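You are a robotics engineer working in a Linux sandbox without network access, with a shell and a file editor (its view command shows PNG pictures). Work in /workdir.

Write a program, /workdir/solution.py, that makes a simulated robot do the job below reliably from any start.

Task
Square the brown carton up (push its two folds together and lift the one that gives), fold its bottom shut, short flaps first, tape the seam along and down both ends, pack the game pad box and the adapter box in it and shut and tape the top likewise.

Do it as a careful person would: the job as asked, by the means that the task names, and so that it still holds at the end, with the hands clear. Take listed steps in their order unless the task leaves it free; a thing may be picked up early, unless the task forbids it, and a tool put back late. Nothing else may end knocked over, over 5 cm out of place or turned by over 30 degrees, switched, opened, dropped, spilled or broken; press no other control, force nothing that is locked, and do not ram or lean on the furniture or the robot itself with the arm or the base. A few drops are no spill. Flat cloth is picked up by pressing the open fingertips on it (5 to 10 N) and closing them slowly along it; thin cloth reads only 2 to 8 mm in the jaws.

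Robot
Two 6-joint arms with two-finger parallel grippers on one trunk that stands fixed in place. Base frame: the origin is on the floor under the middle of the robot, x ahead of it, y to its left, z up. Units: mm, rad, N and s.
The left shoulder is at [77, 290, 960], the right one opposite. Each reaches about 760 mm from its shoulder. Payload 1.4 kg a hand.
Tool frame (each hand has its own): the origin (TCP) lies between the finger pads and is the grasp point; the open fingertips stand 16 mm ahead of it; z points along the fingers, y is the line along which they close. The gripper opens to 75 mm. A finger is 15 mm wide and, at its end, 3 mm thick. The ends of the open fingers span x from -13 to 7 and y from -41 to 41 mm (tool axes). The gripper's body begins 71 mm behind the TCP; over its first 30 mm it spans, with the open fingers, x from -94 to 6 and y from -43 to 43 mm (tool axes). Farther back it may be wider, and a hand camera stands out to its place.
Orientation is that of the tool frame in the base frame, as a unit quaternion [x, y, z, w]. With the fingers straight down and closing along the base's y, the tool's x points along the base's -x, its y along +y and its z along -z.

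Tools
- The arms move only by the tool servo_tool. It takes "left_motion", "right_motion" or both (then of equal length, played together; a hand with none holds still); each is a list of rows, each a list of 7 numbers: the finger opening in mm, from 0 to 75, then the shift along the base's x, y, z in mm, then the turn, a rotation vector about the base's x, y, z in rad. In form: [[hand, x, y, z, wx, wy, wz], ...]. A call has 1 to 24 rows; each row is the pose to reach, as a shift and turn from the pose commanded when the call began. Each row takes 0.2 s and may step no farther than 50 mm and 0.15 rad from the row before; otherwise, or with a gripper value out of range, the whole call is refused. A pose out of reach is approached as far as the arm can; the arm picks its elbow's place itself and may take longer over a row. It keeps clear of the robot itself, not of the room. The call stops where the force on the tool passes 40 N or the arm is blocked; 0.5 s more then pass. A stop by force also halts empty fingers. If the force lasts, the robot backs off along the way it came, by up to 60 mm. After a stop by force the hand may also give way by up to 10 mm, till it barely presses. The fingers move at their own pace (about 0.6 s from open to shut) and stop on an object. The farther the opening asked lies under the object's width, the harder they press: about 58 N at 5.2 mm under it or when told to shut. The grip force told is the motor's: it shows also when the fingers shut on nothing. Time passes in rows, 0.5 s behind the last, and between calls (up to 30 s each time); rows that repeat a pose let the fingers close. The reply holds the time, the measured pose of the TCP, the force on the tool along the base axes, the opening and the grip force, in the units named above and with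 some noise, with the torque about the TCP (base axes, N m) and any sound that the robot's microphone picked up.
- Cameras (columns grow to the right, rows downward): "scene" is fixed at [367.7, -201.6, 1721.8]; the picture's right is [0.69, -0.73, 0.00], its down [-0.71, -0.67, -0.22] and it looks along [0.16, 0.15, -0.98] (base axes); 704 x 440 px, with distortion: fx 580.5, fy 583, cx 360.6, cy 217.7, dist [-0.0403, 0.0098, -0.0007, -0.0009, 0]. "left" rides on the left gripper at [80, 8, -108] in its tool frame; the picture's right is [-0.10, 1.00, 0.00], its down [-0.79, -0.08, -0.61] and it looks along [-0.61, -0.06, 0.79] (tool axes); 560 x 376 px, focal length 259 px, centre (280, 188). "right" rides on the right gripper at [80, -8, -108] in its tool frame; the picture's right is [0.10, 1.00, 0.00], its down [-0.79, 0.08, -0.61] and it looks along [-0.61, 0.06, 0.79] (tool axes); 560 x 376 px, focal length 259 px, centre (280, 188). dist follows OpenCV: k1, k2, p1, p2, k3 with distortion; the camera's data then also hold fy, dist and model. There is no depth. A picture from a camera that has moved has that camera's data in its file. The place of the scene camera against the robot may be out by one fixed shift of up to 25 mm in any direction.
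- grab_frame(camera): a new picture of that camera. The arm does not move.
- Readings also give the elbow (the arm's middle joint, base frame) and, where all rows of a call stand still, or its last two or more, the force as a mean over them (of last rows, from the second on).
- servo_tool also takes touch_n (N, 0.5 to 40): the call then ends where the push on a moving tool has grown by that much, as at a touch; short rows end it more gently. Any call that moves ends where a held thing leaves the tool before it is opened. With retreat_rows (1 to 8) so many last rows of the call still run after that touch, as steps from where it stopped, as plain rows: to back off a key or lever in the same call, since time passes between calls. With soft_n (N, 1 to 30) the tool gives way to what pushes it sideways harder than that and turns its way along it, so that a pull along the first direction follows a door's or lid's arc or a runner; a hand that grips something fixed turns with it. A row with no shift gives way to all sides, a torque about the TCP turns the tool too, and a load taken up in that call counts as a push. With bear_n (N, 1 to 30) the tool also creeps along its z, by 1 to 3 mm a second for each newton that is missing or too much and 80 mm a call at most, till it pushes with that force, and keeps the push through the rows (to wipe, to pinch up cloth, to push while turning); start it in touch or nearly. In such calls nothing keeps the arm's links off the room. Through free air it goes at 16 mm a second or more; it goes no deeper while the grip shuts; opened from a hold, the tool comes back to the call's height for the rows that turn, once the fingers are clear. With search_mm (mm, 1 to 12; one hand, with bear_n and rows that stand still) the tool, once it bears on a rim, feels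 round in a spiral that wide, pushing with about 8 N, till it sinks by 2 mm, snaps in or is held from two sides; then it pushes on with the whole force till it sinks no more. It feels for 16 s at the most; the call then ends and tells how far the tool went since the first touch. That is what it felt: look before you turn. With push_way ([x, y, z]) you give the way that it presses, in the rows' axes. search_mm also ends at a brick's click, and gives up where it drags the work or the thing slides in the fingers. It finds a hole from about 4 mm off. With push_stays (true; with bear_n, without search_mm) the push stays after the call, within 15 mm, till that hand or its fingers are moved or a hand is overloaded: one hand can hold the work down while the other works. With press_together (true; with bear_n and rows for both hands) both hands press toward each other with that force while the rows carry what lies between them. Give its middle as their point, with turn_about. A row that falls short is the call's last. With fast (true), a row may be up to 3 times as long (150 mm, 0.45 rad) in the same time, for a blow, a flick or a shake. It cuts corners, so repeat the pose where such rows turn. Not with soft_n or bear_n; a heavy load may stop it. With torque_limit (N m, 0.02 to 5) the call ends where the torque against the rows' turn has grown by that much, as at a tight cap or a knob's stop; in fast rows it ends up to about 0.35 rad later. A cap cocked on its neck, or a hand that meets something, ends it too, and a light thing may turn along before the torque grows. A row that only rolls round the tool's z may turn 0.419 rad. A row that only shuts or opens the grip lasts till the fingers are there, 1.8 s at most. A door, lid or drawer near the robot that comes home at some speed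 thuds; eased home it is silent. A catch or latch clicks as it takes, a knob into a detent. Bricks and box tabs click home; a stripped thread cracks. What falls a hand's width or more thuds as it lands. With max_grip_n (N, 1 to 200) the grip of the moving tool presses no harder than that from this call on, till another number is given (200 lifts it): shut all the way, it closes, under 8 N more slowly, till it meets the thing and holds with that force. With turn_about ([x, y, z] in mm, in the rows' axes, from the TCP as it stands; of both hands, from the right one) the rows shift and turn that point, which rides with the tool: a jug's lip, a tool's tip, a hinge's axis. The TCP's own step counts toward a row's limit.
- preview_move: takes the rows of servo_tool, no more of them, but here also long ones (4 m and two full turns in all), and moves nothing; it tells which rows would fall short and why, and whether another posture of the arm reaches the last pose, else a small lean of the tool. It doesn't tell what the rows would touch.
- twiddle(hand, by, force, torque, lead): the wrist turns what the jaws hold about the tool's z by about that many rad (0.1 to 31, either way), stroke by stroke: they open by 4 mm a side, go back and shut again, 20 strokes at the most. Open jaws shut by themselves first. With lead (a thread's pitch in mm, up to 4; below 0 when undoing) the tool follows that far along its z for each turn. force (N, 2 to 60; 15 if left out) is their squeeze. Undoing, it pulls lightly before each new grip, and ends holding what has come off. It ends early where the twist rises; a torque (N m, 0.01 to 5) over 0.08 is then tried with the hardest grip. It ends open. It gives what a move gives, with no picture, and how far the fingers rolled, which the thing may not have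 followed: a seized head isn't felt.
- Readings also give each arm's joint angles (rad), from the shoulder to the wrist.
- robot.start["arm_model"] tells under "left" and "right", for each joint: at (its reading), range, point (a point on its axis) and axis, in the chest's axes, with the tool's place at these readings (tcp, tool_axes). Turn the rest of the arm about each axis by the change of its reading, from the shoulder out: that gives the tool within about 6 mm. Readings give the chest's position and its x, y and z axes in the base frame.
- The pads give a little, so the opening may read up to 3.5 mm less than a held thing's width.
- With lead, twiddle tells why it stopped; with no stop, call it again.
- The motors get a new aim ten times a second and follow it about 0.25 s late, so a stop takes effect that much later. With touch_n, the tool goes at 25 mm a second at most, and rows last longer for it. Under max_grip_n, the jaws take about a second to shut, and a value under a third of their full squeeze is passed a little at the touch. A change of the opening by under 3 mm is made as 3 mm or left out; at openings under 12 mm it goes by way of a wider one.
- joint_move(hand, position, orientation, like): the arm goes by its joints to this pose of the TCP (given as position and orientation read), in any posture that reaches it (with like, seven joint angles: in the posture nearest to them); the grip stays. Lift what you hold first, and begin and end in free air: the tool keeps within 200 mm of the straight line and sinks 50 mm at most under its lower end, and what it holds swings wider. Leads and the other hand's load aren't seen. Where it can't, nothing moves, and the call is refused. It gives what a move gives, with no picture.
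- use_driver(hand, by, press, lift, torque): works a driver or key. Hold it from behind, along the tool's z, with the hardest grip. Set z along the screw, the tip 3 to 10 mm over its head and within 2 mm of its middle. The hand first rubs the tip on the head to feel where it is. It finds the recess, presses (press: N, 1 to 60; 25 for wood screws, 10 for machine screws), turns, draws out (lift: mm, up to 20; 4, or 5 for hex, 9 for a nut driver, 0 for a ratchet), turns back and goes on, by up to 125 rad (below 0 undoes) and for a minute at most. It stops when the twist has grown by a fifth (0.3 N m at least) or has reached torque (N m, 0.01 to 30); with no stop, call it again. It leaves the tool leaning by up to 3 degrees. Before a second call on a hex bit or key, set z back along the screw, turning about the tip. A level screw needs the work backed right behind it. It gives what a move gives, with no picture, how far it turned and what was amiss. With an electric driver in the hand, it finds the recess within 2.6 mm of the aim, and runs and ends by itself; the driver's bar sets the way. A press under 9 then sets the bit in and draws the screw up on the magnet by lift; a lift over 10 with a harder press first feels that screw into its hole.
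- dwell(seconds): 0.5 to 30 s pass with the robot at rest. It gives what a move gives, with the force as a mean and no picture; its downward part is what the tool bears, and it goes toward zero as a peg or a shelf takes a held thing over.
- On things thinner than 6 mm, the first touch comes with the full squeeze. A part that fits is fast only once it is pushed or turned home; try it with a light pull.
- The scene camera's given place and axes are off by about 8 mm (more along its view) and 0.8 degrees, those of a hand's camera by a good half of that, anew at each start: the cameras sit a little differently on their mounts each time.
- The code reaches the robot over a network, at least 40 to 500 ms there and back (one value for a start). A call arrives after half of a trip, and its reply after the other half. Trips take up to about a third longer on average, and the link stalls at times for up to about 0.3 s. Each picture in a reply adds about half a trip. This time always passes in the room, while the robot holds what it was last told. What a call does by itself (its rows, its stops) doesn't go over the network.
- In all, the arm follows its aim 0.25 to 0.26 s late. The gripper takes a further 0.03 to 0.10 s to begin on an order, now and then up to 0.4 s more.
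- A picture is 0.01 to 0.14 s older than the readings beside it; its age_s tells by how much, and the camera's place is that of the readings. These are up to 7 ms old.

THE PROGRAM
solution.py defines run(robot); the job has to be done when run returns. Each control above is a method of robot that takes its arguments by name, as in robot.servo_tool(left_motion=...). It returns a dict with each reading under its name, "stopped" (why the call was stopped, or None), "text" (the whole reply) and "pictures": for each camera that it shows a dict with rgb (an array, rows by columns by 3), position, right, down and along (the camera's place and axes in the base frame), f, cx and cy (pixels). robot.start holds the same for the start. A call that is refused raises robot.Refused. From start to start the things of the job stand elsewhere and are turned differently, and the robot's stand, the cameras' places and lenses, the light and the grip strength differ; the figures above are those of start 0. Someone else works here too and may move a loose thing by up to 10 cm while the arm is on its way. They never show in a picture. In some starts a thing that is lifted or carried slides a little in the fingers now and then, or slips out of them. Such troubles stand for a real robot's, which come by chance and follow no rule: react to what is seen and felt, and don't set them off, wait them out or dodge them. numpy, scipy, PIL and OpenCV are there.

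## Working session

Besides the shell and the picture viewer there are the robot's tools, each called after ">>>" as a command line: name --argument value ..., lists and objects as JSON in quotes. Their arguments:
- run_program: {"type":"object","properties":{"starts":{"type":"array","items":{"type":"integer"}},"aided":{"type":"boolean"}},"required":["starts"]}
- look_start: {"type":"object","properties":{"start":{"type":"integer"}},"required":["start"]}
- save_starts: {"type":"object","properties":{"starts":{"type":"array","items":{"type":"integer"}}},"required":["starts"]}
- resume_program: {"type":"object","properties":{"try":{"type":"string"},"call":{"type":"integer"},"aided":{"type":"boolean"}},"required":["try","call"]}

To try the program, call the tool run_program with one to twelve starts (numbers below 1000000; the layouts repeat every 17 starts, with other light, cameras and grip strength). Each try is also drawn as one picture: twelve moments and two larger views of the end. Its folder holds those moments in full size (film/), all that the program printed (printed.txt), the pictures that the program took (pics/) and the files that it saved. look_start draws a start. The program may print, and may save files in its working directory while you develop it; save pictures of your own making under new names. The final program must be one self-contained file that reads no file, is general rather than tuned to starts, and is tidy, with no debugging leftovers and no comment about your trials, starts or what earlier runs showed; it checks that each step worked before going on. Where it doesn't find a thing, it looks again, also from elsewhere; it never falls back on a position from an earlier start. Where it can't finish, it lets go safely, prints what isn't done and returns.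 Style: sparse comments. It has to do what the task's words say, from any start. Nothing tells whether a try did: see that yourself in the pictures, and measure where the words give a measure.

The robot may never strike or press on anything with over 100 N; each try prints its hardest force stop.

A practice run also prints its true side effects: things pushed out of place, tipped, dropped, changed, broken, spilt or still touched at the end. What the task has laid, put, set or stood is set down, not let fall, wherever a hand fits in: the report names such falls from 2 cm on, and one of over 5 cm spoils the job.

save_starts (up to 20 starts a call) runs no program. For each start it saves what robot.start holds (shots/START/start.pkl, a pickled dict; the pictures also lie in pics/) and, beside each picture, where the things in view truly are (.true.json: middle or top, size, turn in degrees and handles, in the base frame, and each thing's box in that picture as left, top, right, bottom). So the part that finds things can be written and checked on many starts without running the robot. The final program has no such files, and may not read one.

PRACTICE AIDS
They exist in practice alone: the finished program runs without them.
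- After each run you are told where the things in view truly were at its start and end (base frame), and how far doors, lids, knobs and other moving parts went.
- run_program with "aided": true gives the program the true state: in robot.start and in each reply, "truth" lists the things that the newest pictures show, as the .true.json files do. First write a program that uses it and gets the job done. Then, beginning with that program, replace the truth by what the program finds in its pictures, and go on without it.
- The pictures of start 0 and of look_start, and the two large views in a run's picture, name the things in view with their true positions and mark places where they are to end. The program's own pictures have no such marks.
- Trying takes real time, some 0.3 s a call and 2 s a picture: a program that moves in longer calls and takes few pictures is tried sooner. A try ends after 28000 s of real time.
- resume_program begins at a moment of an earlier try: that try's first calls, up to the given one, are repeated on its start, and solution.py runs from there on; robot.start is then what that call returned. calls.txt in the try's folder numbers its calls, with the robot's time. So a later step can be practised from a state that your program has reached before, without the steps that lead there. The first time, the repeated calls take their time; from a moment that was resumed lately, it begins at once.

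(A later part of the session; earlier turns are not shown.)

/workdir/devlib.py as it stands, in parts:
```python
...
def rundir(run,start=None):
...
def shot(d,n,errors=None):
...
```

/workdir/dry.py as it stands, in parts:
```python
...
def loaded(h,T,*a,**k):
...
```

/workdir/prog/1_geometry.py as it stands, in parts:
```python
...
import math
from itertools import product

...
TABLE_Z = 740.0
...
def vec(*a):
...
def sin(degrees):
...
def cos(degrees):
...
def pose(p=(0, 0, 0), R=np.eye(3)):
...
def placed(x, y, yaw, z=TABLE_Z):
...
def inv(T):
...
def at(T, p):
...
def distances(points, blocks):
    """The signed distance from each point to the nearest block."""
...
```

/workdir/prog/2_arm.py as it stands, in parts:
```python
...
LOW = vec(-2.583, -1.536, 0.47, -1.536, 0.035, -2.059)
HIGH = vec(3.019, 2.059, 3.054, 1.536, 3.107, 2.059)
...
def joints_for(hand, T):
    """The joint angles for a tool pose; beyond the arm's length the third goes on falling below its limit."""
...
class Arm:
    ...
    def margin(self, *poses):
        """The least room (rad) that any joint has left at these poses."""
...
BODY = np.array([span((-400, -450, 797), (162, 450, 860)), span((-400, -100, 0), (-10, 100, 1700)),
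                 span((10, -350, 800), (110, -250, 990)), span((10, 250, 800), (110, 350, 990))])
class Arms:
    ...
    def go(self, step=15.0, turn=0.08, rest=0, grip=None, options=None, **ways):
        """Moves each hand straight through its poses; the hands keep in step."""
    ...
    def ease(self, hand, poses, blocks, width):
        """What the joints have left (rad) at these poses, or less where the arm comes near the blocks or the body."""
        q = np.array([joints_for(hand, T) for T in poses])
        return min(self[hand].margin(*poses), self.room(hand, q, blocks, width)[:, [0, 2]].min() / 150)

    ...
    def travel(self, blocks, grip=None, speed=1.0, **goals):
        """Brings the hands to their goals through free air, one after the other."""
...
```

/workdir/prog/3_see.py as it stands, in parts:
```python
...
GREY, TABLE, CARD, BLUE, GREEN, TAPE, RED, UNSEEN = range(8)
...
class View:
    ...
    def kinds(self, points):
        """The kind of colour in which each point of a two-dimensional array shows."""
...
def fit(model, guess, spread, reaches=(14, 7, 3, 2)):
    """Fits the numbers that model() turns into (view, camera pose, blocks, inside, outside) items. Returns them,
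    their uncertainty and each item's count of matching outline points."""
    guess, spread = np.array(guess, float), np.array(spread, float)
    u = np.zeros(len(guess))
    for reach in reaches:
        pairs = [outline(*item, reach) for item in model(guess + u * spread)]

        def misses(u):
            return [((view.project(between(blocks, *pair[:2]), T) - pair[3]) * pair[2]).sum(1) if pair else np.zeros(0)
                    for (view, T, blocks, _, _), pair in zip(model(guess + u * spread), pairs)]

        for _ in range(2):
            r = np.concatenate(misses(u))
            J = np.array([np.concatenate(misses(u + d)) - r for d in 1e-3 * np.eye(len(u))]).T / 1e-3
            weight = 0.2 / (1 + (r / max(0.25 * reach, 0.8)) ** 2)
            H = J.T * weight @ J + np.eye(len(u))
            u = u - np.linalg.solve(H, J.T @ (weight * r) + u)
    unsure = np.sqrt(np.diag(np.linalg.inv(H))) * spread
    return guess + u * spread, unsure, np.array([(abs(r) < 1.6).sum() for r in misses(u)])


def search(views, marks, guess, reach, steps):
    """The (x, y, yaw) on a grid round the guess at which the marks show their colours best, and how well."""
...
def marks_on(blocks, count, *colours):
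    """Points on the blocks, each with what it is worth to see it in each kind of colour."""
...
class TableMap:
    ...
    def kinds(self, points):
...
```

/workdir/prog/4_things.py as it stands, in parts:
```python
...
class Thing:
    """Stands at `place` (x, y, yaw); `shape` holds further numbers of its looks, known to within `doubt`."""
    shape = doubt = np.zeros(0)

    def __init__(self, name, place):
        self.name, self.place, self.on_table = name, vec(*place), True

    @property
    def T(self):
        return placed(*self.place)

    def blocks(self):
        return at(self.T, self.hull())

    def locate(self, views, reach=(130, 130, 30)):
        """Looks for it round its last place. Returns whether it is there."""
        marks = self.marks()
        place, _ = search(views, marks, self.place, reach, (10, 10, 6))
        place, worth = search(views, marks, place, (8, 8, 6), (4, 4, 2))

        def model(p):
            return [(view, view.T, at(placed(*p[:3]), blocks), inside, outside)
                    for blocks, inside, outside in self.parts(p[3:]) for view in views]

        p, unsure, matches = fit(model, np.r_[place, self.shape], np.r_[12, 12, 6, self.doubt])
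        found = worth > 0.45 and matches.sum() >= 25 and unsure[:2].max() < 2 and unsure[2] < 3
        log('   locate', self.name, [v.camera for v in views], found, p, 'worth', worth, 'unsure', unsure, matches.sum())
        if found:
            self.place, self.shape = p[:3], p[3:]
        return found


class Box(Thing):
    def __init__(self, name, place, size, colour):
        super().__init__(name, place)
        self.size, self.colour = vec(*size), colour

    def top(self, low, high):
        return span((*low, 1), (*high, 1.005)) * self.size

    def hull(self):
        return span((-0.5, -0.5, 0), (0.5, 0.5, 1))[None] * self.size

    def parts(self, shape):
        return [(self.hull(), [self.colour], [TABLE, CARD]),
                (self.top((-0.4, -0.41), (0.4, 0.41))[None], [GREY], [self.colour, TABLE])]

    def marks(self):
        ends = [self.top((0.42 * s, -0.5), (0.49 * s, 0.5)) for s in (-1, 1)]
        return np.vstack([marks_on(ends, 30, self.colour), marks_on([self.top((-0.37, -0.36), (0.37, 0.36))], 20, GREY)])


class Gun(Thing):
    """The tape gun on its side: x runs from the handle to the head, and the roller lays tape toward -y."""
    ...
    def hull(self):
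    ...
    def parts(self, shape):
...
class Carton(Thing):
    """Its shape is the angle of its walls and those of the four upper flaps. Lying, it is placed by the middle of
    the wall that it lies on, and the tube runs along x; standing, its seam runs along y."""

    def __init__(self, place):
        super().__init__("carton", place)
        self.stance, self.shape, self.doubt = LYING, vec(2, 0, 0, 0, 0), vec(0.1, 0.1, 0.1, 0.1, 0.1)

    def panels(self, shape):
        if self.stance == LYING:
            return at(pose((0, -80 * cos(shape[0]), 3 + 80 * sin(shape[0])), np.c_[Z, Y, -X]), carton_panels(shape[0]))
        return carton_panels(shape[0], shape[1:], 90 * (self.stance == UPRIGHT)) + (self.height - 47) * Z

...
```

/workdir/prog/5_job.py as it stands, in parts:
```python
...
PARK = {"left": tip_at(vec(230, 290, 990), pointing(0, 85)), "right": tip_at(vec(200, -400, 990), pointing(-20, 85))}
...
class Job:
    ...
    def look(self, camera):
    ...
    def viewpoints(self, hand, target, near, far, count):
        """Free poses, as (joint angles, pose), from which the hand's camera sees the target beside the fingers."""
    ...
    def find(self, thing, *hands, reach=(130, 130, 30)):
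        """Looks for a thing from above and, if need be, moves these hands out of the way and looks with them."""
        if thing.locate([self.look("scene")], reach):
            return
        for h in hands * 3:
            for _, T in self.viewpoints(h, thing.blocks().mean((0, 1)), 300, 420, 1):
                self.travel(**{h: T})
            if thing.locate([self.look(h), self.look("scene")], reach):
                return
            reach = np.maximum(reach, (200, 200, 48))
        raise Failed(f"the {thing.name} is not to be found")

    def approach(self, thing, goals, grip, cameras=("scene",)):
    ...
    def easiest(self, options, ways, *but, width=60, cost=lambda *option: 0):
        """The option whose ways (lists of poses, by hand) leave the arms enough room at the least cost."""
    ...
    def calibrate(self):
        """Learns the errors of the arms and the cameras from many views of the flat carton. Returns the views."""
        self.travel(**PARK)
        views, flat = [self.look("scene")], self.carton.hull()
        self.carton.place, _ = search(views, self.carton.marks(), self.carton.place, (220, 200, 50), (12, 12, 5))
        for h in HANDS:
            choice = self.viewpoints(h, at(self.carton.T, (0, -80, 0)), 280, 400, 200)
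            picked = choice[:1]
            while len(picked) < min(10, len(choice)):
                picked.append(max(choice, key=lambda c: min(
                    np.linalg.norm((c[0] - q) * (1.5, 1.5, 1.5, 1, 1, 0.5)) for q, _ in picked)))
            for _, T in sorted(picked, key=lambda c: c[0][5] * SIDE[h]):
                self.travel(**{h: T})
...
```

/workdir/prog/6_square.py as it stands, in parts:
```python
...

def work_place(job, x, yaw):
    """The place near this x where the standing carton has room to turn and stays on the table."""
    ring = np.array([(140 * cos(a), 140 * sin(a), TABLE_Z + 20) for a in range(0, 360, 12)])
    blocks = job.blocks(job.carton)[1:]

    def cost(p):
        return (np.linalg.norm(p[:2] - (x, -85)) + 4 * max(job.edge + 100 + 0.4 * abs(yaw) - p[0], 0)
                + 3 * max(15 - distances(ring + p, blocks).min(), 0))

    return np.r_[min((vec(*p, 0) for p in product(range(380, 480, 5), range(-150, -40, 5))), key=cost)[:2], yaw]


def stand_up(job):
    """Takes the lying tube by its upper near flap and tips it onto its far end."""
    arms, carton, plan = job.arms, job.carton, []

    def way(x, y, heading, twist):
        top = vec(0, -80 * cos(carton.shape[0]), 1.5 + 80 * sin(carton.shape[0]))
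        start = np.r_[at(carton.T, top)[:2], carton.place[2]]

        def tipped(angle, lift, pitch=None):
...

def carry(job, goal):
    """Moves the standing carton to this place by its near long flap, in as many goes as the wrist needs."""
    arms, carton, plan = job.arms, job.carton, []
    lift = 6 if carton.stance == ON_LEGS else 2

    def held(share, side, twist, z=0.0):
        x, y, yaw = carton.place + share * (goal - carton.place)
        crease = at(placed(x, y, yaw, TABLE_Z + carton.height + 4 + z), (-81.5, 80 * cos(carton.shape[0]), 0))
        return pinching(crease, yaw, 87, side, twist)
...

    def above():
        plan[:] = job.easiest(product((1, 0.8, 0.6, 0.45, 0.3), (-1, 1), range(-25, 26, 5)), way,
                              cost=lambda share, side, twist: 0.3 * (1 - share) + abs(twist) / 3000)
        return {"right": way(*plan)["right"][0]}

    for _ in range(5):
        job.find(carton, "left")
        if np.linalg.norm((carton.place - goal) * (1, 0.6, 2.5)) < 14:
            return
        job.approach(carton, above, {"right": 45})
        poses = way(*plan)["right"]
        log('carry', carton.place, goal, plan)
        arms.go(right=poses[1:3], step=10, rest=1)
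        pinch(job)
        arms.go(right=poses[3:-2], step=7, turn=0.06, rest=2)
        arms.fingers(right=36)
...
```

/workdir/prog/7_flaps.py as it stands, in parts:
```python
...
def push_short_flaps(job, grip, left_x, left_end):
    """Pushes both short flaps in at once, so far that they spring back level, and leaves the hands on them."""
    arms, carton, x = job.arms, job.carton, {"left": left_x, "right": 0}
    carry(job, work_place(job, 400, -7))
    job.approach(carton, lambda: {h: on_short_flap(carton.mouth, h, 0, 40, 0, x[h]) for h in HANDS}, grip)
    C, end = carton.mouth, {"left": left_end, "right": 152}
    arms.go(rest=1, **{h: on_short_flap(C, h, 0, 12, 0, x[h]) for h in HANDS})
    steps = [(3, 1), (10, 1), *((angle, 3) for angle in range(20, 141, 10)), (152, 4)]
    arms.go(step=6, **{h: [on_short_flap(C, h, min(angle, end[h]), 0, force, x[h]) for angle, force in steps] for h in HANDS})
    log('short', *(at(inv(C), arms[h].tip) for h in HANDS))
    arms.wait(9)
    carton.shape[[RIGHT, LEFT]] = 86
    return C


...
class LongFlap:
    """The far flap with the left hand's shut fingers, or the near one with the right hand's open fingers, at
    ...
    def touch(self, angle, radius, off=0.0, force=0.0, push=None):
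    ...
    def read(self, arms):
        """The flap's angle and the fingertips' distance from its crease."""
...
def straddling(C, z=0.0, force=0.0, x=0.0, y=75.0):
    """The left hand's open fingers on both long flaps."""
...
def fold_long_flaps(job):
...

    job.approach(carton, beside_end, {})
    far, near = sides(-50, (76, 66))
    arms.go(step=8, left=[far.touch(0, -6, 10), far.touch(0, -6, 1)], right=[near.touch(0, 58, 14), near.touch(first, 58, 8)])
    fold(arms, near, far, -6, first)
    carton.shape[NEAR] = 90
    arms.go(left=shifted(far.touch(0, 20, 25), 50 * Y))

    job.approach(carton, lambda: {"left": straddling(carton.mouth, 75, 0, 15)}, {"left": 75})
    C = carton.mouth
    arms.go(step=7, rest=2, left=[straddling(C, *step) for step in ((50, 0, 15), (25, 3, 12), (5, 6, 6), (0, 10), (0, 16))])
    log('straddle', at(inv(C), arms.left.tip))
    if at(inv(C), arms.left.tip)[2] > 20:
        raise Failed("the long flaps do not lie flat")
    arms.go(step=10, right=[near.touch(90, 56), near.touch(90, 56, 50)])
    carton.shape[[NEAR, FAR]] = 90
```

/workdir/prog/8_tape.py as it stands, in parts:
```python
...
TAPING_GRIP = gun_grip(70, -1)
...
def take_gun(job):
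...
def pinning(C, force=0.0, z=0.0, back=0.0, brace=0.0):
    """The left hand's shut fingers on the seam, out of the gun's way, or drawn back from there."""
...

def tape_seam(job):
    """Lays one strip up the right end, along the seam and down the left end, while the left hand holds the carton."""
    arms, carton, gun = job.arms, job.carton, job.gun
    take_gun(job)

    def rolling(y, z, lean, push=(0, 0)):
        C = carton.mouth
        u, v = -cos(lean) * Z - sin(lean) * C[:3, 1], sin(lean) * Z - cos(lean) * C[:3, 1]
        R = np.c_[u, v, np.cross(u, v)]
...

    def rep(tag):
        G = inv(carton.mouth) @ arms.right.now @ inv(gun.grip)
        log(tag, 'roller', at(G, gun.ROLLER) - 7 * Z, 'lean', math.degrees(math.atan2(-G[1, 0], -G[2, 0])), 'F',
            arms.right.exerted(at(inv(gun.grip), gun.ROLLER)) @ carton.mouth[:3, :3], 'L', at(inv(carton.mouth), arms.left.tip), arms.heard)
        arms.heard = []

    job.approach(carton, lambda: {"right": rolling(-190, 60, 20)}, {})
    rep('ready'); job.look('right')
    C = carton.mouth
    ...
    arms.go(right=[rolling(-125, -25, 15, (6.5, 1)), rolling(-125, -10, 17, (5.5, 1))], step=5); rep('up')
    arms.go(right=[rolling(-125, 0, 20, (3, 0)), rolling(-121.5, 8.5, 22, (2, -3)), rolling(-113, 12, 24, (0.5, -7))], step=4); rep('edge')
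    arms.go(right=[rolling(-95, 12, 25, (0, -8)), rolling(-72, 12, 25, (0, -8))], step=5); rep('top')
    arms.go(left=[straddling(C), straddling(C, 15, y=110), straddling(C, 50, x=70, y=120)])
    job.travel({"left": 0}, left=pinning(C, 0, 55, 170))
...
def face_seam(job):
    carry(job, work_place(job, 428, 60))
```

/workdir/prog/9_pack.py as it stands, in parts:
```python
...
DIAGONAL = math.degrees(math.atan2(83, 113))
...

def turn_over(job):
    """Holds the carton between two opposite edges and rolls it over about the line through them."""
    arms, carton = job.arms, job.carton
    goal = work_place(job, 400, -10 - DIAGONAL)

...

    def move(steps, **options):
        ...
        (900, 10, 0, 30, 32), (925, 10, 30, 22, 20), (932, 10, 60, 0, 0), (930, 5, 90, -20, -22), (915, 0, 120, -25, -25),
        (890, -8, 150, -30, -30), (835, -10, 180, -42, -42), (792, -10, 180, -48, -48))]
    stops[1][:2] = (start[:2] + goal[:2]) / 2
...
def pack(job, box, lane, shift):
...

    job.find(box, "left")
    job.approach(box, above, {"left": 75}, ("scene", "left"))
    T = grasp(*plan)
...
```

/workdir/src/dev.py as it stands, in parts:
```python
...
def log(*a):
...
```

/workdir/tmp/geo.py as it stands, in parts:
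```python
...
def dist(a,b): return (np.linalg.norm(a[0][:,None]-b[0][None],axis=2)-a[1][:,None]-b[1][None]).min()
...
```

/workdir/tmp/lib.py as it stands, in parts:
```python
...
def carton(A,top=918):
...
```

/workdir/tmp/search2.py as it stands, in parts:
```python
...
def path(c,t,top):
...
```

```bash
cd /workdir && python3 - <<'E'
def sub(p,*pairs):
    s=open(p).read()
    for a,b in zip(pairs[::2],pairs[1::2]):
        assert a in s,(p,a); s=s.replace(a,b)
    open(p,'w').write(s)
open('w/ed.py','w').write('''def sub(p,*pairs):
    p='/workdir/prog/'+[f for f in __import__('os').listdir('/workdir/prog') if f.startswith(p)][0] if '/' not in p else p
    s=open(p).read()
    for a,b in zip(pairs[::2],pairs[1::2]):
        assert a in s,(p,a); s=s.replace(a,b)
    open(p,'w').write(s)
def between(p,a,b,new):
    p='/workdir/prog/'+[f for f in __import__('os').listdir('/workdir/prog') if f.startswith(p)][0] if '/' not in p else p
    s=open(p).read(); i=s.index(a); j=s.index(b,i) if b else len(s); open(p,'w').write(s[:i]+new+s[j:])
''')
E
cat > ed <<'E'
#!/bin/bash
cd /workdir; (cat w/ed.py; cat) | python3 -
E
chmod +x ed; ./ed <<'E'
between('4','    def locate(self','class Box','''    def locate(self, views, reach=(130, 130, 30)):
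        """Looks for it at its last place, then round it. Returns whether it is there."""
        marks, place = self.marks(), self.place

        def model(p):
            return [(view, view.T, at(placed(*p[:3]), blocks), inside, outside)
                    for blocks, inside, outside in self.parts(p[3:]) for view in views]

        for _ in range(2):
            p, unsure, matches = fit(model, np.r_[place, self.shape], np.r_[12, 12, 6, self.doubt])
            marks = self.marks(p[3:])
            points = at(placed(*p[:3]), marks[None, :, :3])
            worth = np.array([marks[np.arange(len(marks)), 3 + view.kinds(points)[0]] for view in views])
            shown, wrong = (worth > 0).mean(1).max(), (worth < 0).sum() / max((worth != 0).sum(), 1)
            found = shown > 0.25 and wrong < self.STRAY and matches.sum() >= 25 and (unsure[:3] < self.UNSURE).all()
            log('   locate', self.name, [v.camera for v in views], found, p, 'shown', shown, 'wrong', wrong, 'unsure', unsure, matches.sum())
            if found:
                self.place, self.shape = p[:3], p[3:]
                return True
            marks = self.marks(self.shape)
            place, _ = search(views, marks, self.place, reach, (10, 10, 6))
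            place, _ = search(views, marks, place, (8, 8, 6), (4, 4, 2))
        return False


''')
sub('4','''        marks, place = self.marks(), self.place
''','''        place = self.place
''','''        for _ in range(2):
            p, unsure, matches = fit(model, np.r_[place, self.shape], np.r_[12, 12, 6, self.doubt])
''','''        for widely in (False, True):
            if widely:
                place, _ = search(views, self.marks(self.shape), place, reach, (10, 10, 6))
                place, _ = search(views, self.marks(self.shape), place, (8, 8, 6), (4, 4, 2))
            p, unsure, matches = fit(model, np.r_[place, self.shape], np.r_[12, 12, 6, self.doubt])
''','''            marks = self.marks(self.shape)
            place, _ = search(views, marks, self.place, reach, (10, 10, 6))
            place, _ = search(views, marks, place, (8, 8, 6), (4, 4, 2))
''','',
'    shape = doubt = np.zeros(0)\n','    shape = doubt = np.zeros(0)\n    UNSURE, STRAY = (2, 2, 3), 0.2\n',
'''    def marks(self):
        ends =''','''    def marks(self, shape):
        ends =''','''    def marks(self):
        ring =''','''    def marks(self, shape):
        ring =''','''    def marks(self):
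        return marks_on(self.hull(), 120, CARD, TAPE)''','''    def marks(self, shape):
        return marks_on(self.panels(shape), 200, CARD, TAPE)''',
'''    def __init__(self, place):
        super().__init__("carton", place)''','''    UNSURE, STRAY = (3.5, 4.5, 2), 0.1

    def __init__(self, place):
        super().__init__("carton", place)''','its seam runs along y."""\n\n','its seam runs along y."""\n')
sub('5','self.carton.marks()','self.carton.marks(self.carton.shape)','''            for _, T in self.viewpoints(h, thing.blocks().mean((0, 1)), 300, 420, 1):
                self.travel(**{h: T})
            if thing.locate([self.look(h), self.look("scene")], reach):
                return
''','''            for _, T in self.viewpoints(h, thing.blocks().mean((0, 1)), 300, 420, 1):
                self.travel(**{h: T})
            found = thing.locate([self.look(h), self.look("scene")], reach)
            self.travel(**{h: PARK[h]})
            if found:
                return
''')
sub('6','def work_place(job, x, yaw):','def work_place(job, x, yaw, inset):','has room to turn and stays on the table','has room to turn and stays `inset` behind the table\'s edge',
'job.edge + 100 + 0.4 * abs(yaw) - p[0]','job.edge + inset - p[0]','range(380, 480, 5)','range(370, 480, 5)',
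'def carry(job, goal):','def carry(job, goal, within=14):','(1, 0.6, 2.5)) < 14','(1, 0.6, 2.5)) < within')
sub('7','work_place(job, 400, -7)','work_place(job, 400, -7, 100)',
'straddling(carton.mouth, 75, 0, 15)','straddling(carton.mouth, 75)','((50, 0, 15), (25, 3, 12), (5, 6, 6), (0, 10), (0, 16))','((45, 0, -3), (25, 3, -6), (5, 6, -6), (0, 10, -4), (0, 16, -2))',
'[2] > 20:','[2] > 24:')
sub('8','work_place(job, 428, 60)','work_place(job, 428, 60, 122)')
between('8','''    arms.go(right=[rolling(-125, 0, 20''','''    arms.go(left=[straddling(C), str''','''    arms.go(right=[rolling(-125, 2, 19, (3, 1)), rolling(-122, 14, 21, (1, 1))], step=4, rest=1); rep('edge')
    arms.go(right=[rolling(-108, 15, 23, (0.5, 0)), rolling(-104, 12, 24, (0, -2))], step=4, rest=1); rep('over')
    arms.go(right=[rolling(-102, 12, 24, (0, -8)), rolling(-72, 12, 25, (0, -8))], step=5); rep('top'); job.look('scene')
''')
sub('9','work_place(job, 400, -10 - DIAGONAL)','packing_place(job)','def turn_over(job):','''def packing_place(job):
    return work_place(job, 380, -5 - DIAGONAL, 80)


def turn_over(job):''','(890, -8, 150, -30, -30), (835, -10, 180, -42, -42), (792, -10, 180, -48, -48)','(890, -4, 150, -30, -30), (835, -5, 180, -42, -42), (792, -5, 180, -48, -48)',
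'''    job.find(box, "left")
''','''    carry(job, packing_place(job), 26)
    job.find(box, "left")
''')
E
./mk back; for n in 7 2; do TB=2 W=900 ./dr lay back $n; done; grep -c . runs/056_start35/calls.txt; sed -n '169,171p' runs/056_start35/calls.txt | cut -c1-100
```

```text
# 7 t=679 calls=287 == square|!! game pad box 9 left -2.49|!! game pad box 10 left -0.61|== long|!! arms 105 31.9|== tape|!! body 127 right 3.97|!! body 128 right 3.97|!! body 129 right 3.83|!! body 130 right 9.93|== long2|!! arms 241 33.13|== tape2|!! body 263 right 3.67|!! body 264 right 3.67|!! body 265 right 3.63|!! body 266 right 9.74
# 2 t=682 calls=288 == square|!! game pad box 15 left -0.46|== tape|!! body 128 right 9.12|!! body 129 right 9.11|!! body 130 right 9.03|== tape2|!! body 264 right 8.9|!! body 265 right 8.9|!! body 266 right 8.88
264
169 320.1 s grab_frame
170 321.5 s dwell
171 324.8 s servo_tool
```

```bash
cd /workdir && ./ed <<'E'
sub('2','''        q = np.array([joints_for(hand, T) for T in poses])
        return min(self[hand].margin(*poses), self.room(hand, q, blocks, width)[:, [0, 2]].min() / 150)''',
'''        q, motors = (np.array([angles(T) for T in poses]) for angles in (partial(joints_for, hand), self[hand].motor_angles))
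        room = min(self.room(hand, q, blocks, width)[:, 0].min(), self.room(hand, motors, BODY, width)[:, 2].min())
        return min((motors - LOW).min(), (HIGH - motors).min(), room / 150)''')
sub('1','from itertools import product','from functools import partial\nfrom itertools import product')
between('6','def work_place(','def stand_up','''def work_place(job, x, yaw, inset, ways=None):
    """The place near this x where the standing carton has room to turn, stays `inset` behind the table's edge, and
    lets the hands go these ways."""
    ring = np.array([(140 * cos(a), 140 * sin(a), TABLE_Z + 20) for a in range(0, 360, 12)])
    blocks = job.blocks(job.carton)[1:]

    @cache
    def cost(*p):
        return (math.dist(p, (x, -80)) + 4 * max(job.edge + inset - p[0], 0)
                + 3 * max(15 - distances(ring + (*p, 0), blocks).min(), 0)) / 1000

    places = list(product(range(370, 480, 5), range(-150, -40, 5)))
    if ways is None:
        return vec(*min(places, key=lambda p: cost(*p)), yaw)
    return vec(*job.easiest(places, lambda *p: ways(placed(*p, yaw, TABLE_Z + job.carton.height)), cost=cost), yaw)


''')
sub('1','import partial','import cache, partial')
between('8','def tape_seam(job):','    def rep(tag)','''def rolling(C, grip, y, z, lean, push=(0, 0)):
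    """The hand with the gun's roller at y along the seam and z over the top, pushing along these two."""
    u, v = -cos(lean) * Z - sin(lean) * C[:3, 1], sin(lean) * Z - cos(lean) * C[:3, 1]
    R = np.c_[u, v, np.cross(u, v)]
    T = pose(at(C, (0, y, z + 7)) - R @ Gun.ROLLER, R) @ grip
    return loaded("right", T, (C[:3, :3] @ vec(0, *push), at(inv(grip), Gun.ROLLER)))


def tape_seam(job):
    """Lays one strip up the right end, along the seam and down the left end, while the left hand holds the carton."""
    arms, carton, gun = job.arms, job.carton, job.gun
    take_gun(job)

    def roller(*where):
        return rolling(carton.mouth, gun.grip, *where)

''')
s=open('/workdir/prog/8_tape.py').read(); i=s.index('    def rep(tag)'); s=s[:i]+s[i:].replace('rolling(','roller('); open('/workdir/prog/8_tape.py','w').write(s)
sub('8','    carry(job, work_place(job, 428, 60, 122))','''    def ways(C):
        far = LongFlap(C, "left", -50, (30, 40))
        return {"left": [pinning(C, 0, 15), far.touch(0, 20, 30)],
                "right": [rolling(C, TAPING_GRIP, 125, -30, 60, (-6, -1)), rolling(C, TAPING_GRIP, -140, -48, 15)]}

    carry(job, work_place(job, 422, 60, 122, ways))''')
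E
./mk back; for n in 7 2 1; do K=easiest TB=2 W=1900 ./dr gun tape $n | sed -e 's/.*== face/== face/'; done
```

```text
== face|easiest (445, -90) 0.04|easiest (1, -1, 0) 0.0|== long|!! arms 46 31.55|== tape|easiest (435, -505, 55) 0.0
== face|easiest (435, -95) 0.01|easiest (1, 1, 0) 0.0|== tape|easiest (435, -505, 55) 0.0
== face|easiest (440, -80) 0.0|easiest (0.8, -1, -20) 0.0|easiest (1, -1, 0) 0.0|== tape|easiest (435, -505, 55) 0.0
```

>>> resume_program --try "056_start35" --call 170 --aided true

```text
start 35: the program ran to its end; ended at 445 s after 70 calls; force stops 0; side effects: carton back bottom is still touched; carton front bottom is still touched; picture: runs/057_start35/film.png
truly, at the start (base frame, mm): brown carton middle [480.0, -84.0, 742.0], turned -104.0 degrees; game pad box middle [502.0, 101.0, 760.0], turned -109.0 degrees; brown carton inside top [436.0, -74.0, 823.0], turned -104.0 degrees; adapter box middle [533.0, 203.0, 765.0], turned -94.0 degrees; brown carton back bottom flap middle [353.0, -218.0, 751.0], turned to 0.0 degrees (shut 90.0, open 0.0); brown carton back wall middle [442.0, -240.0, 751.0], turned to 178.0 degrees (shut 90.0, open 0.0); brown carton front bottom flap middle [391.0, -63.0, 742.0], turned to 0.0 degrees (shut 90.0, open 0.0); brown carton left bottom flap middle [402.0, -34.0, 748.0], turned to 0.0 degrees (shut 90.0, open 0.0); brown carton left wall middle [487.0, -55.0, 748.0], turned to 2.0 degrees (shut 90.0, open 0.0); brown carton back top flap middle [530.0, -261.0, 751.0], turned to 0.0 degrees (shut 90.0, open 0.0); brown carton front top flap middle [569.0, -106.0, 742.0], turned to 0.0 degrees (shut 90.0, open 0.0); brown carton left top flap middle [572.0, -76.0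, 748.0], turned to 0.0 degrees (shut 90.0, open 0.0); red tape gun middle [502.0, -482.0, 769.0], turned 15.0 degrees
truly, at the end (base frame, mm): brown carton middle [389.0, -159.0, 871.0], turned -32.0 degrees; game pad box middle [502.0, 101.0, 760.0], turned -109.0 degrees; brown carton inside top [432.0, -89.0, 916.0], turned -32.0 degrees; adapter box middle [533.0, 203.0, 765.0], turned -94.0 degrees; brown carton left bottom flap middle [374.0, -55.0, 917.0], turned to 91.9 degrees (shut 90.0, open 0.0); brown carton left wall middle [340.0, -32.0, 871.0], turned to 87.7 degrees (shut 90.0, open 0.0); brown carton front bottom flap middle [411.0, -124.0, 922.0], turned to 90.3 degrees (shut 90.0, open 0.0); brown carton back bottom flap middle [459.0, -58.0, 922.0], turned to 90.3 degrees (shut 90.0, open 0.0); brown carton back wall middle [481.0, -23.0, 871.0], turned to 92.3 degrees (shut 90.0, open 0.0); brown carton left top flap middle [341.0, -32.0, 784.0], turned to 0.8 degrees (shut 90.0, open 0.0); brown carton right bottom flap middle [496.0, -127.0, 917.0], turned to 92.3 degrees (shut 90.0, open 0.0); brown carton front top flap middle [390.0, -157.0, 780.0], turned to 2.9 degrees (shut 90.0, open 0.0); brown carton back top flap middle [480.0, -24.0, 780.0], turned to 1.5 degrees (shut 90.0, open 0.0); brown carton right wall middle [530.0, -150.0, 871.0], turned to 87.7 degrees (shut 90.0, open 0.0); brown carton right top flap middle [530.0, -150.0, 784.0], turned to -0.0 degrees (shut 90.0, open 0.0); red tape gun middle [438.0, -506.0, 769.0], turned 55.0 degrees
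truly, parts that move: brown carton back bottom flap turns from 90 (shut) to 0 (open) degrees: 0 at the start, -6.6 to 90.4 on the way, 90.3 at the end; brown carton back wall turns from 90 (shut) to 0 (open) degrees: 178 at the start, 45 to 178 on the way, 92.3 at the end; brown carton front bottom flap turns from 90 (shut) to 0 (open) degrees: 0 at the start, -2.7 to 90.3 on the way, 90.3 at the end; brown carton left bottom flap turns from 90 (shut) to 0 (open) degrees: 0 at the start, -0.1 to 151.8 on the way, 91.9 at the end; brown carton left wall turns from 90 (shut) to 0 (open) degrees: 2 at the start, 2 to 135 on the way, 87.7 at the end; brown carton back top flap turns from 90 (shut) to 0 (open) degrees: 0 at the start, -1.4 to 9.3 on the way, 1.5 at the end; brown carton front top flap turns from 90 (shut) to 0 (open) degrees: 0 at the start, -0.3 to 3.4 on the way, 2.9 at the end; brown carton left top flap turns from 90 (shut) to 0 (open) degrees: 0 at the start, 0 to 2.4 on the way, 0.8 at the end
```

```bash
cd /workdir && cat > L <<'E'
#!/bin/bash
# L RUN START FROMSTEP [extra exclude]
cd /workdir; W=${W:-165} ./lg $1 "$2" "calibrated|locate.*True|easiest|^    [~^ ]|fold (left|right)|width|^  File|^    [a-z_]+[ .(]|^$|TEXT.*heard${4:+|$4}" | sed -n "/== $3 /,\$p" | head -${N:-60}
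E
chmod +x L; ./L 57 35 long
```

```text
== long call 170 t 322
  #0 lB=91.9 lW=87.6 rB=92.3 rW=87.6 [386, -157, 871] y-31.0 t90
  #1 bB=53 fT=1.9 lB=91.9 lW=87.6 rB=92.3 rW=87.6 [385, -168, 871] y-31.0 t90
  #2 bB=53 fB=90.3 fT=3.4 lB=91.9 lW=87.7 rB=92.3 [389, -159, 871] y-32.0 t90
straddle [-6.3 79.6 16.7]
== tape call 206 t 392
  #3 bB=90.3 fB=90.3 fT=3.1 lB=91.9 lW=87.7 rB=92.3 rW=87.7 [389, -159, 871] y-32.0 t90
   locate tape gun ['scene', 'right'] False [ 434.1 -504.5   55. ] shown 0.5 wrong 0.32 unsure [0.2 0.2 0.1] 231
   locate tape gun ['scene', 'right'] False [ 434.1 -504.5   55. ] shown 0.5 wrong 0.32 unsure [0.2 0.2 0.1] 230
  #5 bB=90.3 fB=90.3 fT=3.1 lB=91.9 lW=87.7 rB=92.3 rW=87.7 [389, -159, 871] y-32.0 t90
   locate tape gun ['scene'] False [ 432.8 -503.3   54.9] shown 0.65 wrong 0.34 unsure [0.9 1.1 0.8] 78
   locate tape gun ['scene'] False [ 432.7 -503.3   55. ] shown 0.65 wrong 0.34 unsure [0.9 1.1 0.8] 75
  #7 bB=90.3 fB=90.3 fT=3.1 lB=91.9 lW=87.7 rB=92.3 rW=87.7 [389, -159, 871] y-32.0 t90
   locate tape gun ['right', 'scene'] False [ 433.8 -502.6   55.2] shown 0.87 wrong 0.22 unsure [0.4 0.3 0.4] 214
   locate tape gun ['right', 'scene'] False [ 433.8 -502.6   55.2] shown 0.87 wrong 0.22 unsure [0.4 0.4 0.4] 212
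  #9 bB=90.3 fB=90.3 fT=3.1 lB=91.9 lW=87.7 rB=92.3 rW=87.7 [389, -159, 871] y-32.0 t90
  #10 bB=90.3 fB=90.3 fT=3 lB=91.9 lW=87.7 rB=92.3 rW=87.7 [389, -159, 871] y-32.0 t90
   locate tape gun ['scene', 'right'] False [ 433.3 -504.2   54.9] shown 0.52 wrong 0.32 unsure [0.2 0.2 0.1] 234
   locate tape gun ['scene', 'right'] False [ 433.3 -504.2   54.9] shown 0.52 wrong 0.32 unsure [0.2 0.2 0.1] 234
  #12 bB=90.3 fB=90.3 fT=3 lB=91.9 lW=87.7 rB=92.3 rW=87.7 [389, -159, 871] y-32.0 t90
   locate tape gun ['scene'] False [ 432.8 -503.3   54.9] shown 0.65 wrong 0.34 unsure [0.9 1.1 0.8] 76
   locate tape gun ['scene'] False [ 432.9 -503.3   55. ] shown 0.65 wrong 0.34 unsure [0.9 1.1 0.8] 78
  #14 bB=90.3 fB=90.3 fT=3 lB=91.9 lW=87.7 rB=92.3 rW=87.7 [389, -159, 871] y-32.0 t90
   locate tape gun ['right', 'scene'] False [ 434.5 -502.1   55.6] shown 0.56 wrong 0.43 unsure [0.5 0.4 0.7] 163
   locate tape gun ['right', 'scene'] False [ 434.5 -502.1   55.6] shown 0.56 wrong 0.43 unsure [0.6 0.4 0.8] 163
  #16 bB=90.4 fB=90.3 fT=3 lB=91.9 lW=87.7 rB=92.3 rW=87.7 [389, -159, 871] y-32.0 t90
   locate tape gun ['right', 'scene'] False [ 433.4 -501.6   55. ] shown 0.56 wrong 0.4 unsure [0.7 0.6 0.9] 102
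   locate tape gun ['right', 'scene'] False [ 433.4 -501.6   54.9] shown 0.56 wrong 0.4 unsure [0.7 0.6 0.9] 102
  #18 bB=90.3 fB=90.3 fT=3 lB=91.9 lW=87.7 rB=92.3 rW=87.7 [389, -159, 871] y-32.0 t90
   locate tape gun ['right', 'scene'] False [ 434.1 -503.4   55.3] shown 0.85 wrong 0.25 unsure [0.4 0.5 0.4] 184
   locate tape gun ['right', 'scene'] False [ 434.1 -503.4   55.3] shown 0.85 wrong 0.25 unsure [0.4 0.5 0.4] 186
FAILED call 237     ~~~~~~~~~~~~^^^^^^^^^^^^^^^^^^^^^^^^^^^^^^^^^^^^^^^^^^^^^^^
<run_path>.Failed: the tape gun is not to be found
  #19 bB=90.3 fB=90.3 fT=2.9 lB=91.9 lW=87.7 rB=92.3 rW=87.7 [389, -159, 871] y-32.0 t90
```

```bash
cd /workdir && ./ed <<'E'
sub('4','(worth < 0).sum() / max','(worth == -1).sum() / max')
E
./p <<'E'
import devlib
rec=[]
devlib.log=lambda *a: rec.append(a)
for st in (15,35,36,41):
    d=rundir(56,st); V=[shot(d,n) for n in range(22,52,2) if os.path.exists(d+'/shot%03d.pkl'%n)]
    s=V[-1].s['state']
    for key,th in (('b0',Box("pad",(0,0,0),(135,56,40),BLUE)),('b1',Box("adapter",(0,0,0),(90,55,50),GREEN)),('gun',Gun('gun',(0,0,0)))):
        o=[]
        for v in V[2:10]:
            th.place=v.s['state'][key]['place']; rec.clear(); f=th.locate([v],(10,10,6)); r=rec[0]
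            o.append('%s%s %.2f/%.2f'%(v.camera[0],'+' if f else '-',r[6],r[8]))
        print(st,key,' '.join(o))
E
```

```text
15 b0 s+ 1.00/0.00 s+ 1.00/0.00 s+ 0.88/0.00 r- 0.46/0.00 l+ 0.54/0.00 s+ 1.00/0.00 s+ 1.00/0.00 s+ 0.70/0.00
15 b1 s+ 0.94/0.06 s+ 0.88/0.12 s+ 0.84/0.16 r- 0.40/0.00 l- 0.00/0.00 s+ 0.92/0.08 s+ 0.86/0.14 s+ 0.88/0.12
15 gun s+ 0.97/0.00 s+ 0.98/0.00 s+ 0.98/0.00 r- 0.00/0.00 l- 0.00/0.00 s+ 0.98/0.00 s+ 0.97/0.00 s+ 0.98/0.00
35 b0 s+ 0.76/0.00 s+ 1.00/0.00 s+ 1.00/0.00 s+ 1.00/0.00 s- 0.48/0.00 s+ 1.00/0.00 s+ 1.00/0.00 s+ 1.00/0.00
35 b1 s+ 0.90/0.10 s+ 0.88/0.12 s+ 0.92/0.08 s+ 0.92/0.08 s+ 0.60/0.25 s+ 0.92/0.08 s+ 0.90/0.10 s+ 0.94/0.06
35 gun s- 0.08/0.00 s- 0.00/0.00 s- 0.00/0.00 s- 0.02/0.00 s- 0.32/0.00 s+ 0.68/0.00 s+ 0.68/0.00 s+ 0.68/0.00
36 b0 s+ 0.84/0.00 s+ 0.64/0.00 s+ 0.62/0.00 s+ 0.62/0.03 s+ 0.94/0.02 s+ 1.00/0.00 s+ 1.00/0.00 s+ 1.00/0.00
36 b1 s- 0.64/0.09 s- 0.40/0.00 s- 0.40/0.00 s- 0.40/0.00 s+ 0.84/0.09 s+ 0.94/0.06 s+ 0.92/0.08 s+ 0.94/0.06
36 gun s- 0.15/0.00 s- 0.15/0.00 s- 0.15/0.00 s- 0.13/0.00 s+ 0.29/0.00 s+ 0.95/0.00 s+ 0.97/0.00 s+ 0.79/0.00
41 b0 s+ 1.00/0.00 s+ 0.92/0.00 s+ 1.00/0.00 r- 0.40/0.00 s+ 1.00/0.00 s+ 1.00/0.00 s+ 1.00/0.00 s+ 1.00/0.00
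41 b1 s+ 0.92/0.08 s+ 0.92/0.08 s+ 0.88/0.12 r- 0.40/0.00 s+ 0.94/0.06 s+ 0.96/0.04 s+ 0.94/0.06 s+ 0.92/0.08
41 gun s- 0.40/0.00 s- 0.03/0.00 s- 0.00/0.00 r- 0.00/0.00 s+ 0.68/0.00 s+ 0.68/0.00 s+ 0.68/0.00 s- 0.06/0.00
```

```bash
cd /workdir && ./ed <<'E'
sub('4','UNSURE, STRAY = (2, 2, 3), 0.2','UNSURE, STRAY = (2, 2, 3), 0.33')
E
./mk back
```

```text
(no output)
```

>>> resume_program --try "057_start35" --call 206 --aided true

```text
start 35: the program ran to its end; ended at 976 s after 259 calls; force stops 0; side effects: none; picture: runs/058_start35/film.png
truly, at the start (base frame, mm): brown carton middle [480.0, -84.0, 742.0], turned -104.0 degrees; game pad box middle [502.0, 101.0, 760.0], turned -109.0 degrees; brown carton inside top [436.0, -74.0, 823.0], turned -104.0 degrees; adapter box middle [533.0, 203.0, 765.0], turned -94.0 degrees; brown carton back bottom flap middle [353.0, -218.0, 751.0], turned to 0.0 degrees (shut 90.0, open 0.0); brown carton back wall middle [442.0, -240.0, 751.0], turned to 178.0 degrees (shut 90.0, open 0.0); brown carton front bottom flap middle [391.0, -63.0, 742.0], turned to 0.0 degrees (shut 90.0, open 0.0); brown carton left bottom flap middle [402.0, -34.0, 748.0], turned to 0.0 degrees (shut 90.0, open 0.0); brown carton left wall middle [487.0, -55.0, 748.0], turned to 2.0 degrees (shut 90.0, open 0.0); brown carton back top flap middle [530.0, -261.0, 751.0], turned to 0.0 degrees (shut 90.0, open 0.0); brown carton front top flap middle [569.0, -106.0, 742.0], turned to 0.0 degrees (shut 90.0, open 0.0); brown carton left top flap middle [572.0, -76.0, 748.0], turned to 0.0 degrees (shut 90.0, open 0.0); red tape gun middle [502.0, -482.0, 769.0], turned 15.0 degrees
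truly, at the end (base frame, mm): brown carton middle [475.0, -4.0, 792.0], turned -32.0 degrees; game pad box middle [430.0, -17.0, 767.0], turned 62.0 degrees; adapter box middle [396.0, -80.0, 772.0], turned 58.0 degrees; brown carton back wall middle [395.0, -147.0, 792.0], turned to 92.4 degrees (shut 90.0, open 0.0); brown carton left wall middle [340.0, -17.0, 792.0], turned to 87.6 degrees (shut 90.0, open 0.0); brown carton left top flap middle [375.0, -37.0, 839.0], turned to 90.0 degrees (shut 90.0, open 0.0); brown carton back top flap middle [416.0, -112.0, 843.0], turned to 90.3 degrees (shut 90.0, open 0.0); red tape gun middle [500.0, -485.0, 769.0], turned 14.0 degrees; brown carton front top flap middle [454.0, -39.0, 843.0], turned to 90.3 degrees (shut 90.0, open 0.0); brown carton right top flap middle [495.0, -114.0, 838.0], turned to 91.9 degrees (shut 90.0, open 0.0)
truly, parts that move: brown carton back bottom flap turns from 90 (shut) to 0 (open) degrees: 0 at the start, 0 to 90.4 on the way, 90 at the end; brown carton back wall turns from 90 (shut) to 0 (open) degrees: 178 at the start, 92.3 to 178 on the way, 92.4 at the end; brown carton front bottom flap turns from 90 (shut) to 0 (open) degrees: 0 at the start, -1.4 to 90.4 on the way, 90 at the end; brown carton left bottom flap turns from 90 (shut) to 0 (open) degrees: 0 at the start, 0 to 91.9 on the way, 89.8 at the end; brown carton left wall turns from 90 (shut) to 0 (open) degrees: 2 at the start, 2 to 87.7 on the way, 87.6 at the end; brown carton back top flap turns from 90 (shut) to 0 (open) degrees: 0 at the start, -4.3 to 90.3 on the way, 90.3 at the end; brown carton front top flap turns from 90 (shut) to 0 (open) degrees: 0 at the start, -0.2 to 90.3 on the way, 90.3 at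 the end; brown carton left top flap turns from 90 (shut) to 0 (open) degrees: 0 at the start, 0 to 111.3 on the way, 90 at the end
```

```bash
cd /workdir && ./L 58 35 tape
```

```text
== tape call 206 t 392
  #0 bB=90.3 fB=90.3 fT=3.1 lB=91.9 lW=87.7 rB=92.3 rW=87.7 [389, -159, 871] y-32.0 t90
  #2 bB=90.3 fB=90.3 fT=3.1 lB=91.9 lW=87.7 rB=92.3 rW=87.7
ready roller [   2.3 -190.    59.6] lean 19.52 F [-0.5  0.   0.4] L [-7.7 79.2 16.6] []
wall roller [  -4.3 -129.2  -47.2] lean 14.68 F [ 0.6  7.2 -1. ] L [-7.3 80.3 16.5] ['rip']
up roller [  -2.7 -122.   -11.6] lean 15.97 F [0.4 5.7 0.4] L [-6.3 86.2 17.2] ['rip']
edge roller [   5.6 -110.5   14.6] lean 19.35 F [-0.6  0.1  0.7] L [-6.7 79.7 17. ] ['rip']
over roller [   1.4 -100.4   12.2] lean 23.28 F [-0.3 -0.2 -2.2] L [-6.6 79.6 16.8] []
top roller [ -1.  -85.5  18.1] lean 26.99 F [-0.5  1.2 -8.3] L [-6.6 79.5 16.8] ['rip', 'rip']
  #4 bB=90.3 bT=2 fB=90.3 fT=2.5 lB=91.9 lW=87.6 rB=92.3 rW=87.6
t95 roller [-7.4 80.6 17.1] lean 39.78 F [-0.4  0.8 -8.6] L [155.2  44.7  63.8] ['rip', 'rip', 'rip', 'rip']
pin roller [-7.5 81.  16.9] lean 39.66 F [-0.2  0.7 -8.7] L [ 10.7 -48.6  17.8] []
  #5 bB=90.4 bT=2.3 fB=90.3 fT=2.2 lB=91.9 lW=87.6 rB=92.3 rW=87.6 [390, -158, 871] y-32.0 t90
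edge roller [ -1.3 125.  -13.6] lean 58.89 F [-0.2 -2.  -0.3] L [ 10.5 -48.8  17.8] ['rip']
on roller [ -0.9 126.  -15.3] lean 58.92 F [-0.3 -6.5 -0.7] L [  4.8 -38.1  17.5] ['rip']
w55 roller [ -0.2 127.2 -55.8] lean 59.07 F [ 0.4 -7.3 -1.3] L [  4.8 -38.1  17.5] ['rip']
cut48 roller [ -2.4 125.2 -60.5] lean 47.63 F [-1.2 -4.   0.1] L [  4.6 -38.   17.6] []
cut40 roller [ -2.1 125.2 -59.7] lean 40.09 F [-1.1 -4.1  0. ] L [  4.6 -38.   17.6] ['snap']
away roller [  3.  161.2 -46.1] lean 29.77 F [-1.8  0.7  1.6] L [  7.2 -45.3  14.8] []
  #6 bB=90.4 fT=2 lB=91.9 lW=87.6 rW=87.6 [390, -158, 871] y-32.0 t90
== turn call 254 t 510
  #7 bB=90.4 bT=2.1 fB=90.3 fT=2 lB=91.9 lW=87.6 rB=92.3 rW=87.6 [390, -158, 871] y-32.0 t90
  roll 0.0 [ 3.  -3.3  1.3  5. ] [ 0.3 -1.8  1.7  5.5]
  roll 30.0 [-0.3 -2.6  0.5  5.4] [-0.5  0.7  1.9  5.3]
  roll 60.0 [-1.9 -3.5  2.1  4.2] [2.6 0.5 3.9 4.4]
  roll 90.0 [-0.4 -3.5 -0.1  6.6] [ 2.  -1.8  2.1  4.8]
  roll 120.0 [ 2.1 -2.9 -0.2  5.6] [ 0.3 -0.7 -0.5  6.5]
  roll 150.0 [ 2.6 -3.1 -1.1  5.7] [ 0.5 -1.1 -1.4  7.1]
  roll 180.0 [ 0.8 -1.5 -4.7  7.6] [-0.6 -0.1 -1.8  6.9]
  roll 180.0 [  6.5  -5.6 -13.5  10.7] [  8.    0.4 -11.3  10.2]
  #8 bB=90.3 lW=87.6 rB=92.3 rW=87.6 [444, -135, 792] y-136.0 t90
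== pad call 274 t 568
  #9 bB=90.3 lW=87.6 rB=92.3 rW=87.6 [444, -135, 792] y-136.0 t90
  #10 bB=90.3 lW=87.6 rB=92.3 rW=87.6 [444, -135, 792] y-136.0 t90
  #11 bB=90.3 fB=90.2 lB=91.9 lW=87.6 rB=92.3 rW=87.6 [444, -135, 792] y-136.0 t90
  #13 fB=90.2 lB=91.9 lW=87.6 rB=92.3 rW=87.6 [444, -135, 792] y-136.0 t90
  down [ 1.1  1.6 -4.5] 55.2
  #14 lW=87.6 rB=90 rW=87.6 [451, -142, 792] y-135.0 t90
== adapter call 293 t 605
  #15 lW=87.6 rB=90 rW=87.6 [451, -142, 792] y-135.0 t90
  #16 lW=87.6 rB=90 rW=87.6 [451, -142, 792] y-135.0 t90
  #17 bB=90.3 fB=90.2 lB=90 lW=87.6 rB=90 rW=87.6 [451, -142, 792] y-135.0 t90
  #19 fB=90.2 lB=90 lW=87.6 rB=90 rW=87.6 [451, -142, 792] y-135.0 t90
  down [-0.1  1.7  0.4] 54.2
  #20 bB=90.2 lW=87.6 rB=89.9 rW=87.6 [445, -132, 792] y-135.0 t90
== short2 call 312 t 639
  #21 bB=90.2 lW=87.6 rB=89.9 rW=87.6 [445, -132, 792] y-135.0 t90
  #22 bB=90.2 fB=90.2 lB=89.9 lW=87.6 rB=89.9 rW=87.6 [445, -132, 792] y-135.0 t90
carry [380.2 -74.3 -44.4] [400. -80.  -7.] [1, -1, 0]
  #23 bB=90.2 fB=90.2 lB=89.9 lW=87.6 rB=89.9 rW=87.6 [482, -88, 792] y-99.0 t90
   locate carton ['scene'] False [397.  -76.3  -8.8  92.2  -0.    0.    0.1  -0.7] shown 0.74 wrong 0.03 unsure [3.6 1.  0.8 1.1 2.4 0.9 2.6 3. ] 75
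   locate carton ['scene'] False [396.9 -76.3  -8.9  92.3  -0.1   0.1   0.1  -0.7] shown 0.74 wrong 0.03 unsure [3.6 1.  0.8 1.1 2.4 0.9 2.6 3. ] 74
  #25 bB=90.2 fB=90.2 lB=89.9 lW=87.6 rB=89.9 rW=87.6 [482, -88, 792] y-99.0 t90
  #26 bB=90.2 fB=90.2 lB=89.9 lW=87.6 rB=89.9 rW=87.6 [482, -88, 792] y-99.0 t90
short [-21.7  56.4  -6.4] [  2.4 -76.9 -43.4]
  #27 bB=90.1 fB=90.1 lT=110.9 lW=87.6 rB=89.8 rT=92 rW=87.6 [482, -88, 792] y-99.0 t90
  #28 bB=90 fB=90 fT=29.1 lT=88.3 lW=87.6 rB=89.7 rT=92 [483, -85, 792] y-99.0 t90
== face2 call 348 t 729
  #29 bB=90 fB=90 fT=29.1 lT=88.3 lW=87.6 rB=89.7 rT=92 [483, -85, 792] y-99.0 t90
  #30 bB=90 fB=90 fT=29.1 lT=88.3 lW=87.6 rB=89.7 rT=92 rW=87.6 [483, -85, 792] y-99.0 t90
```

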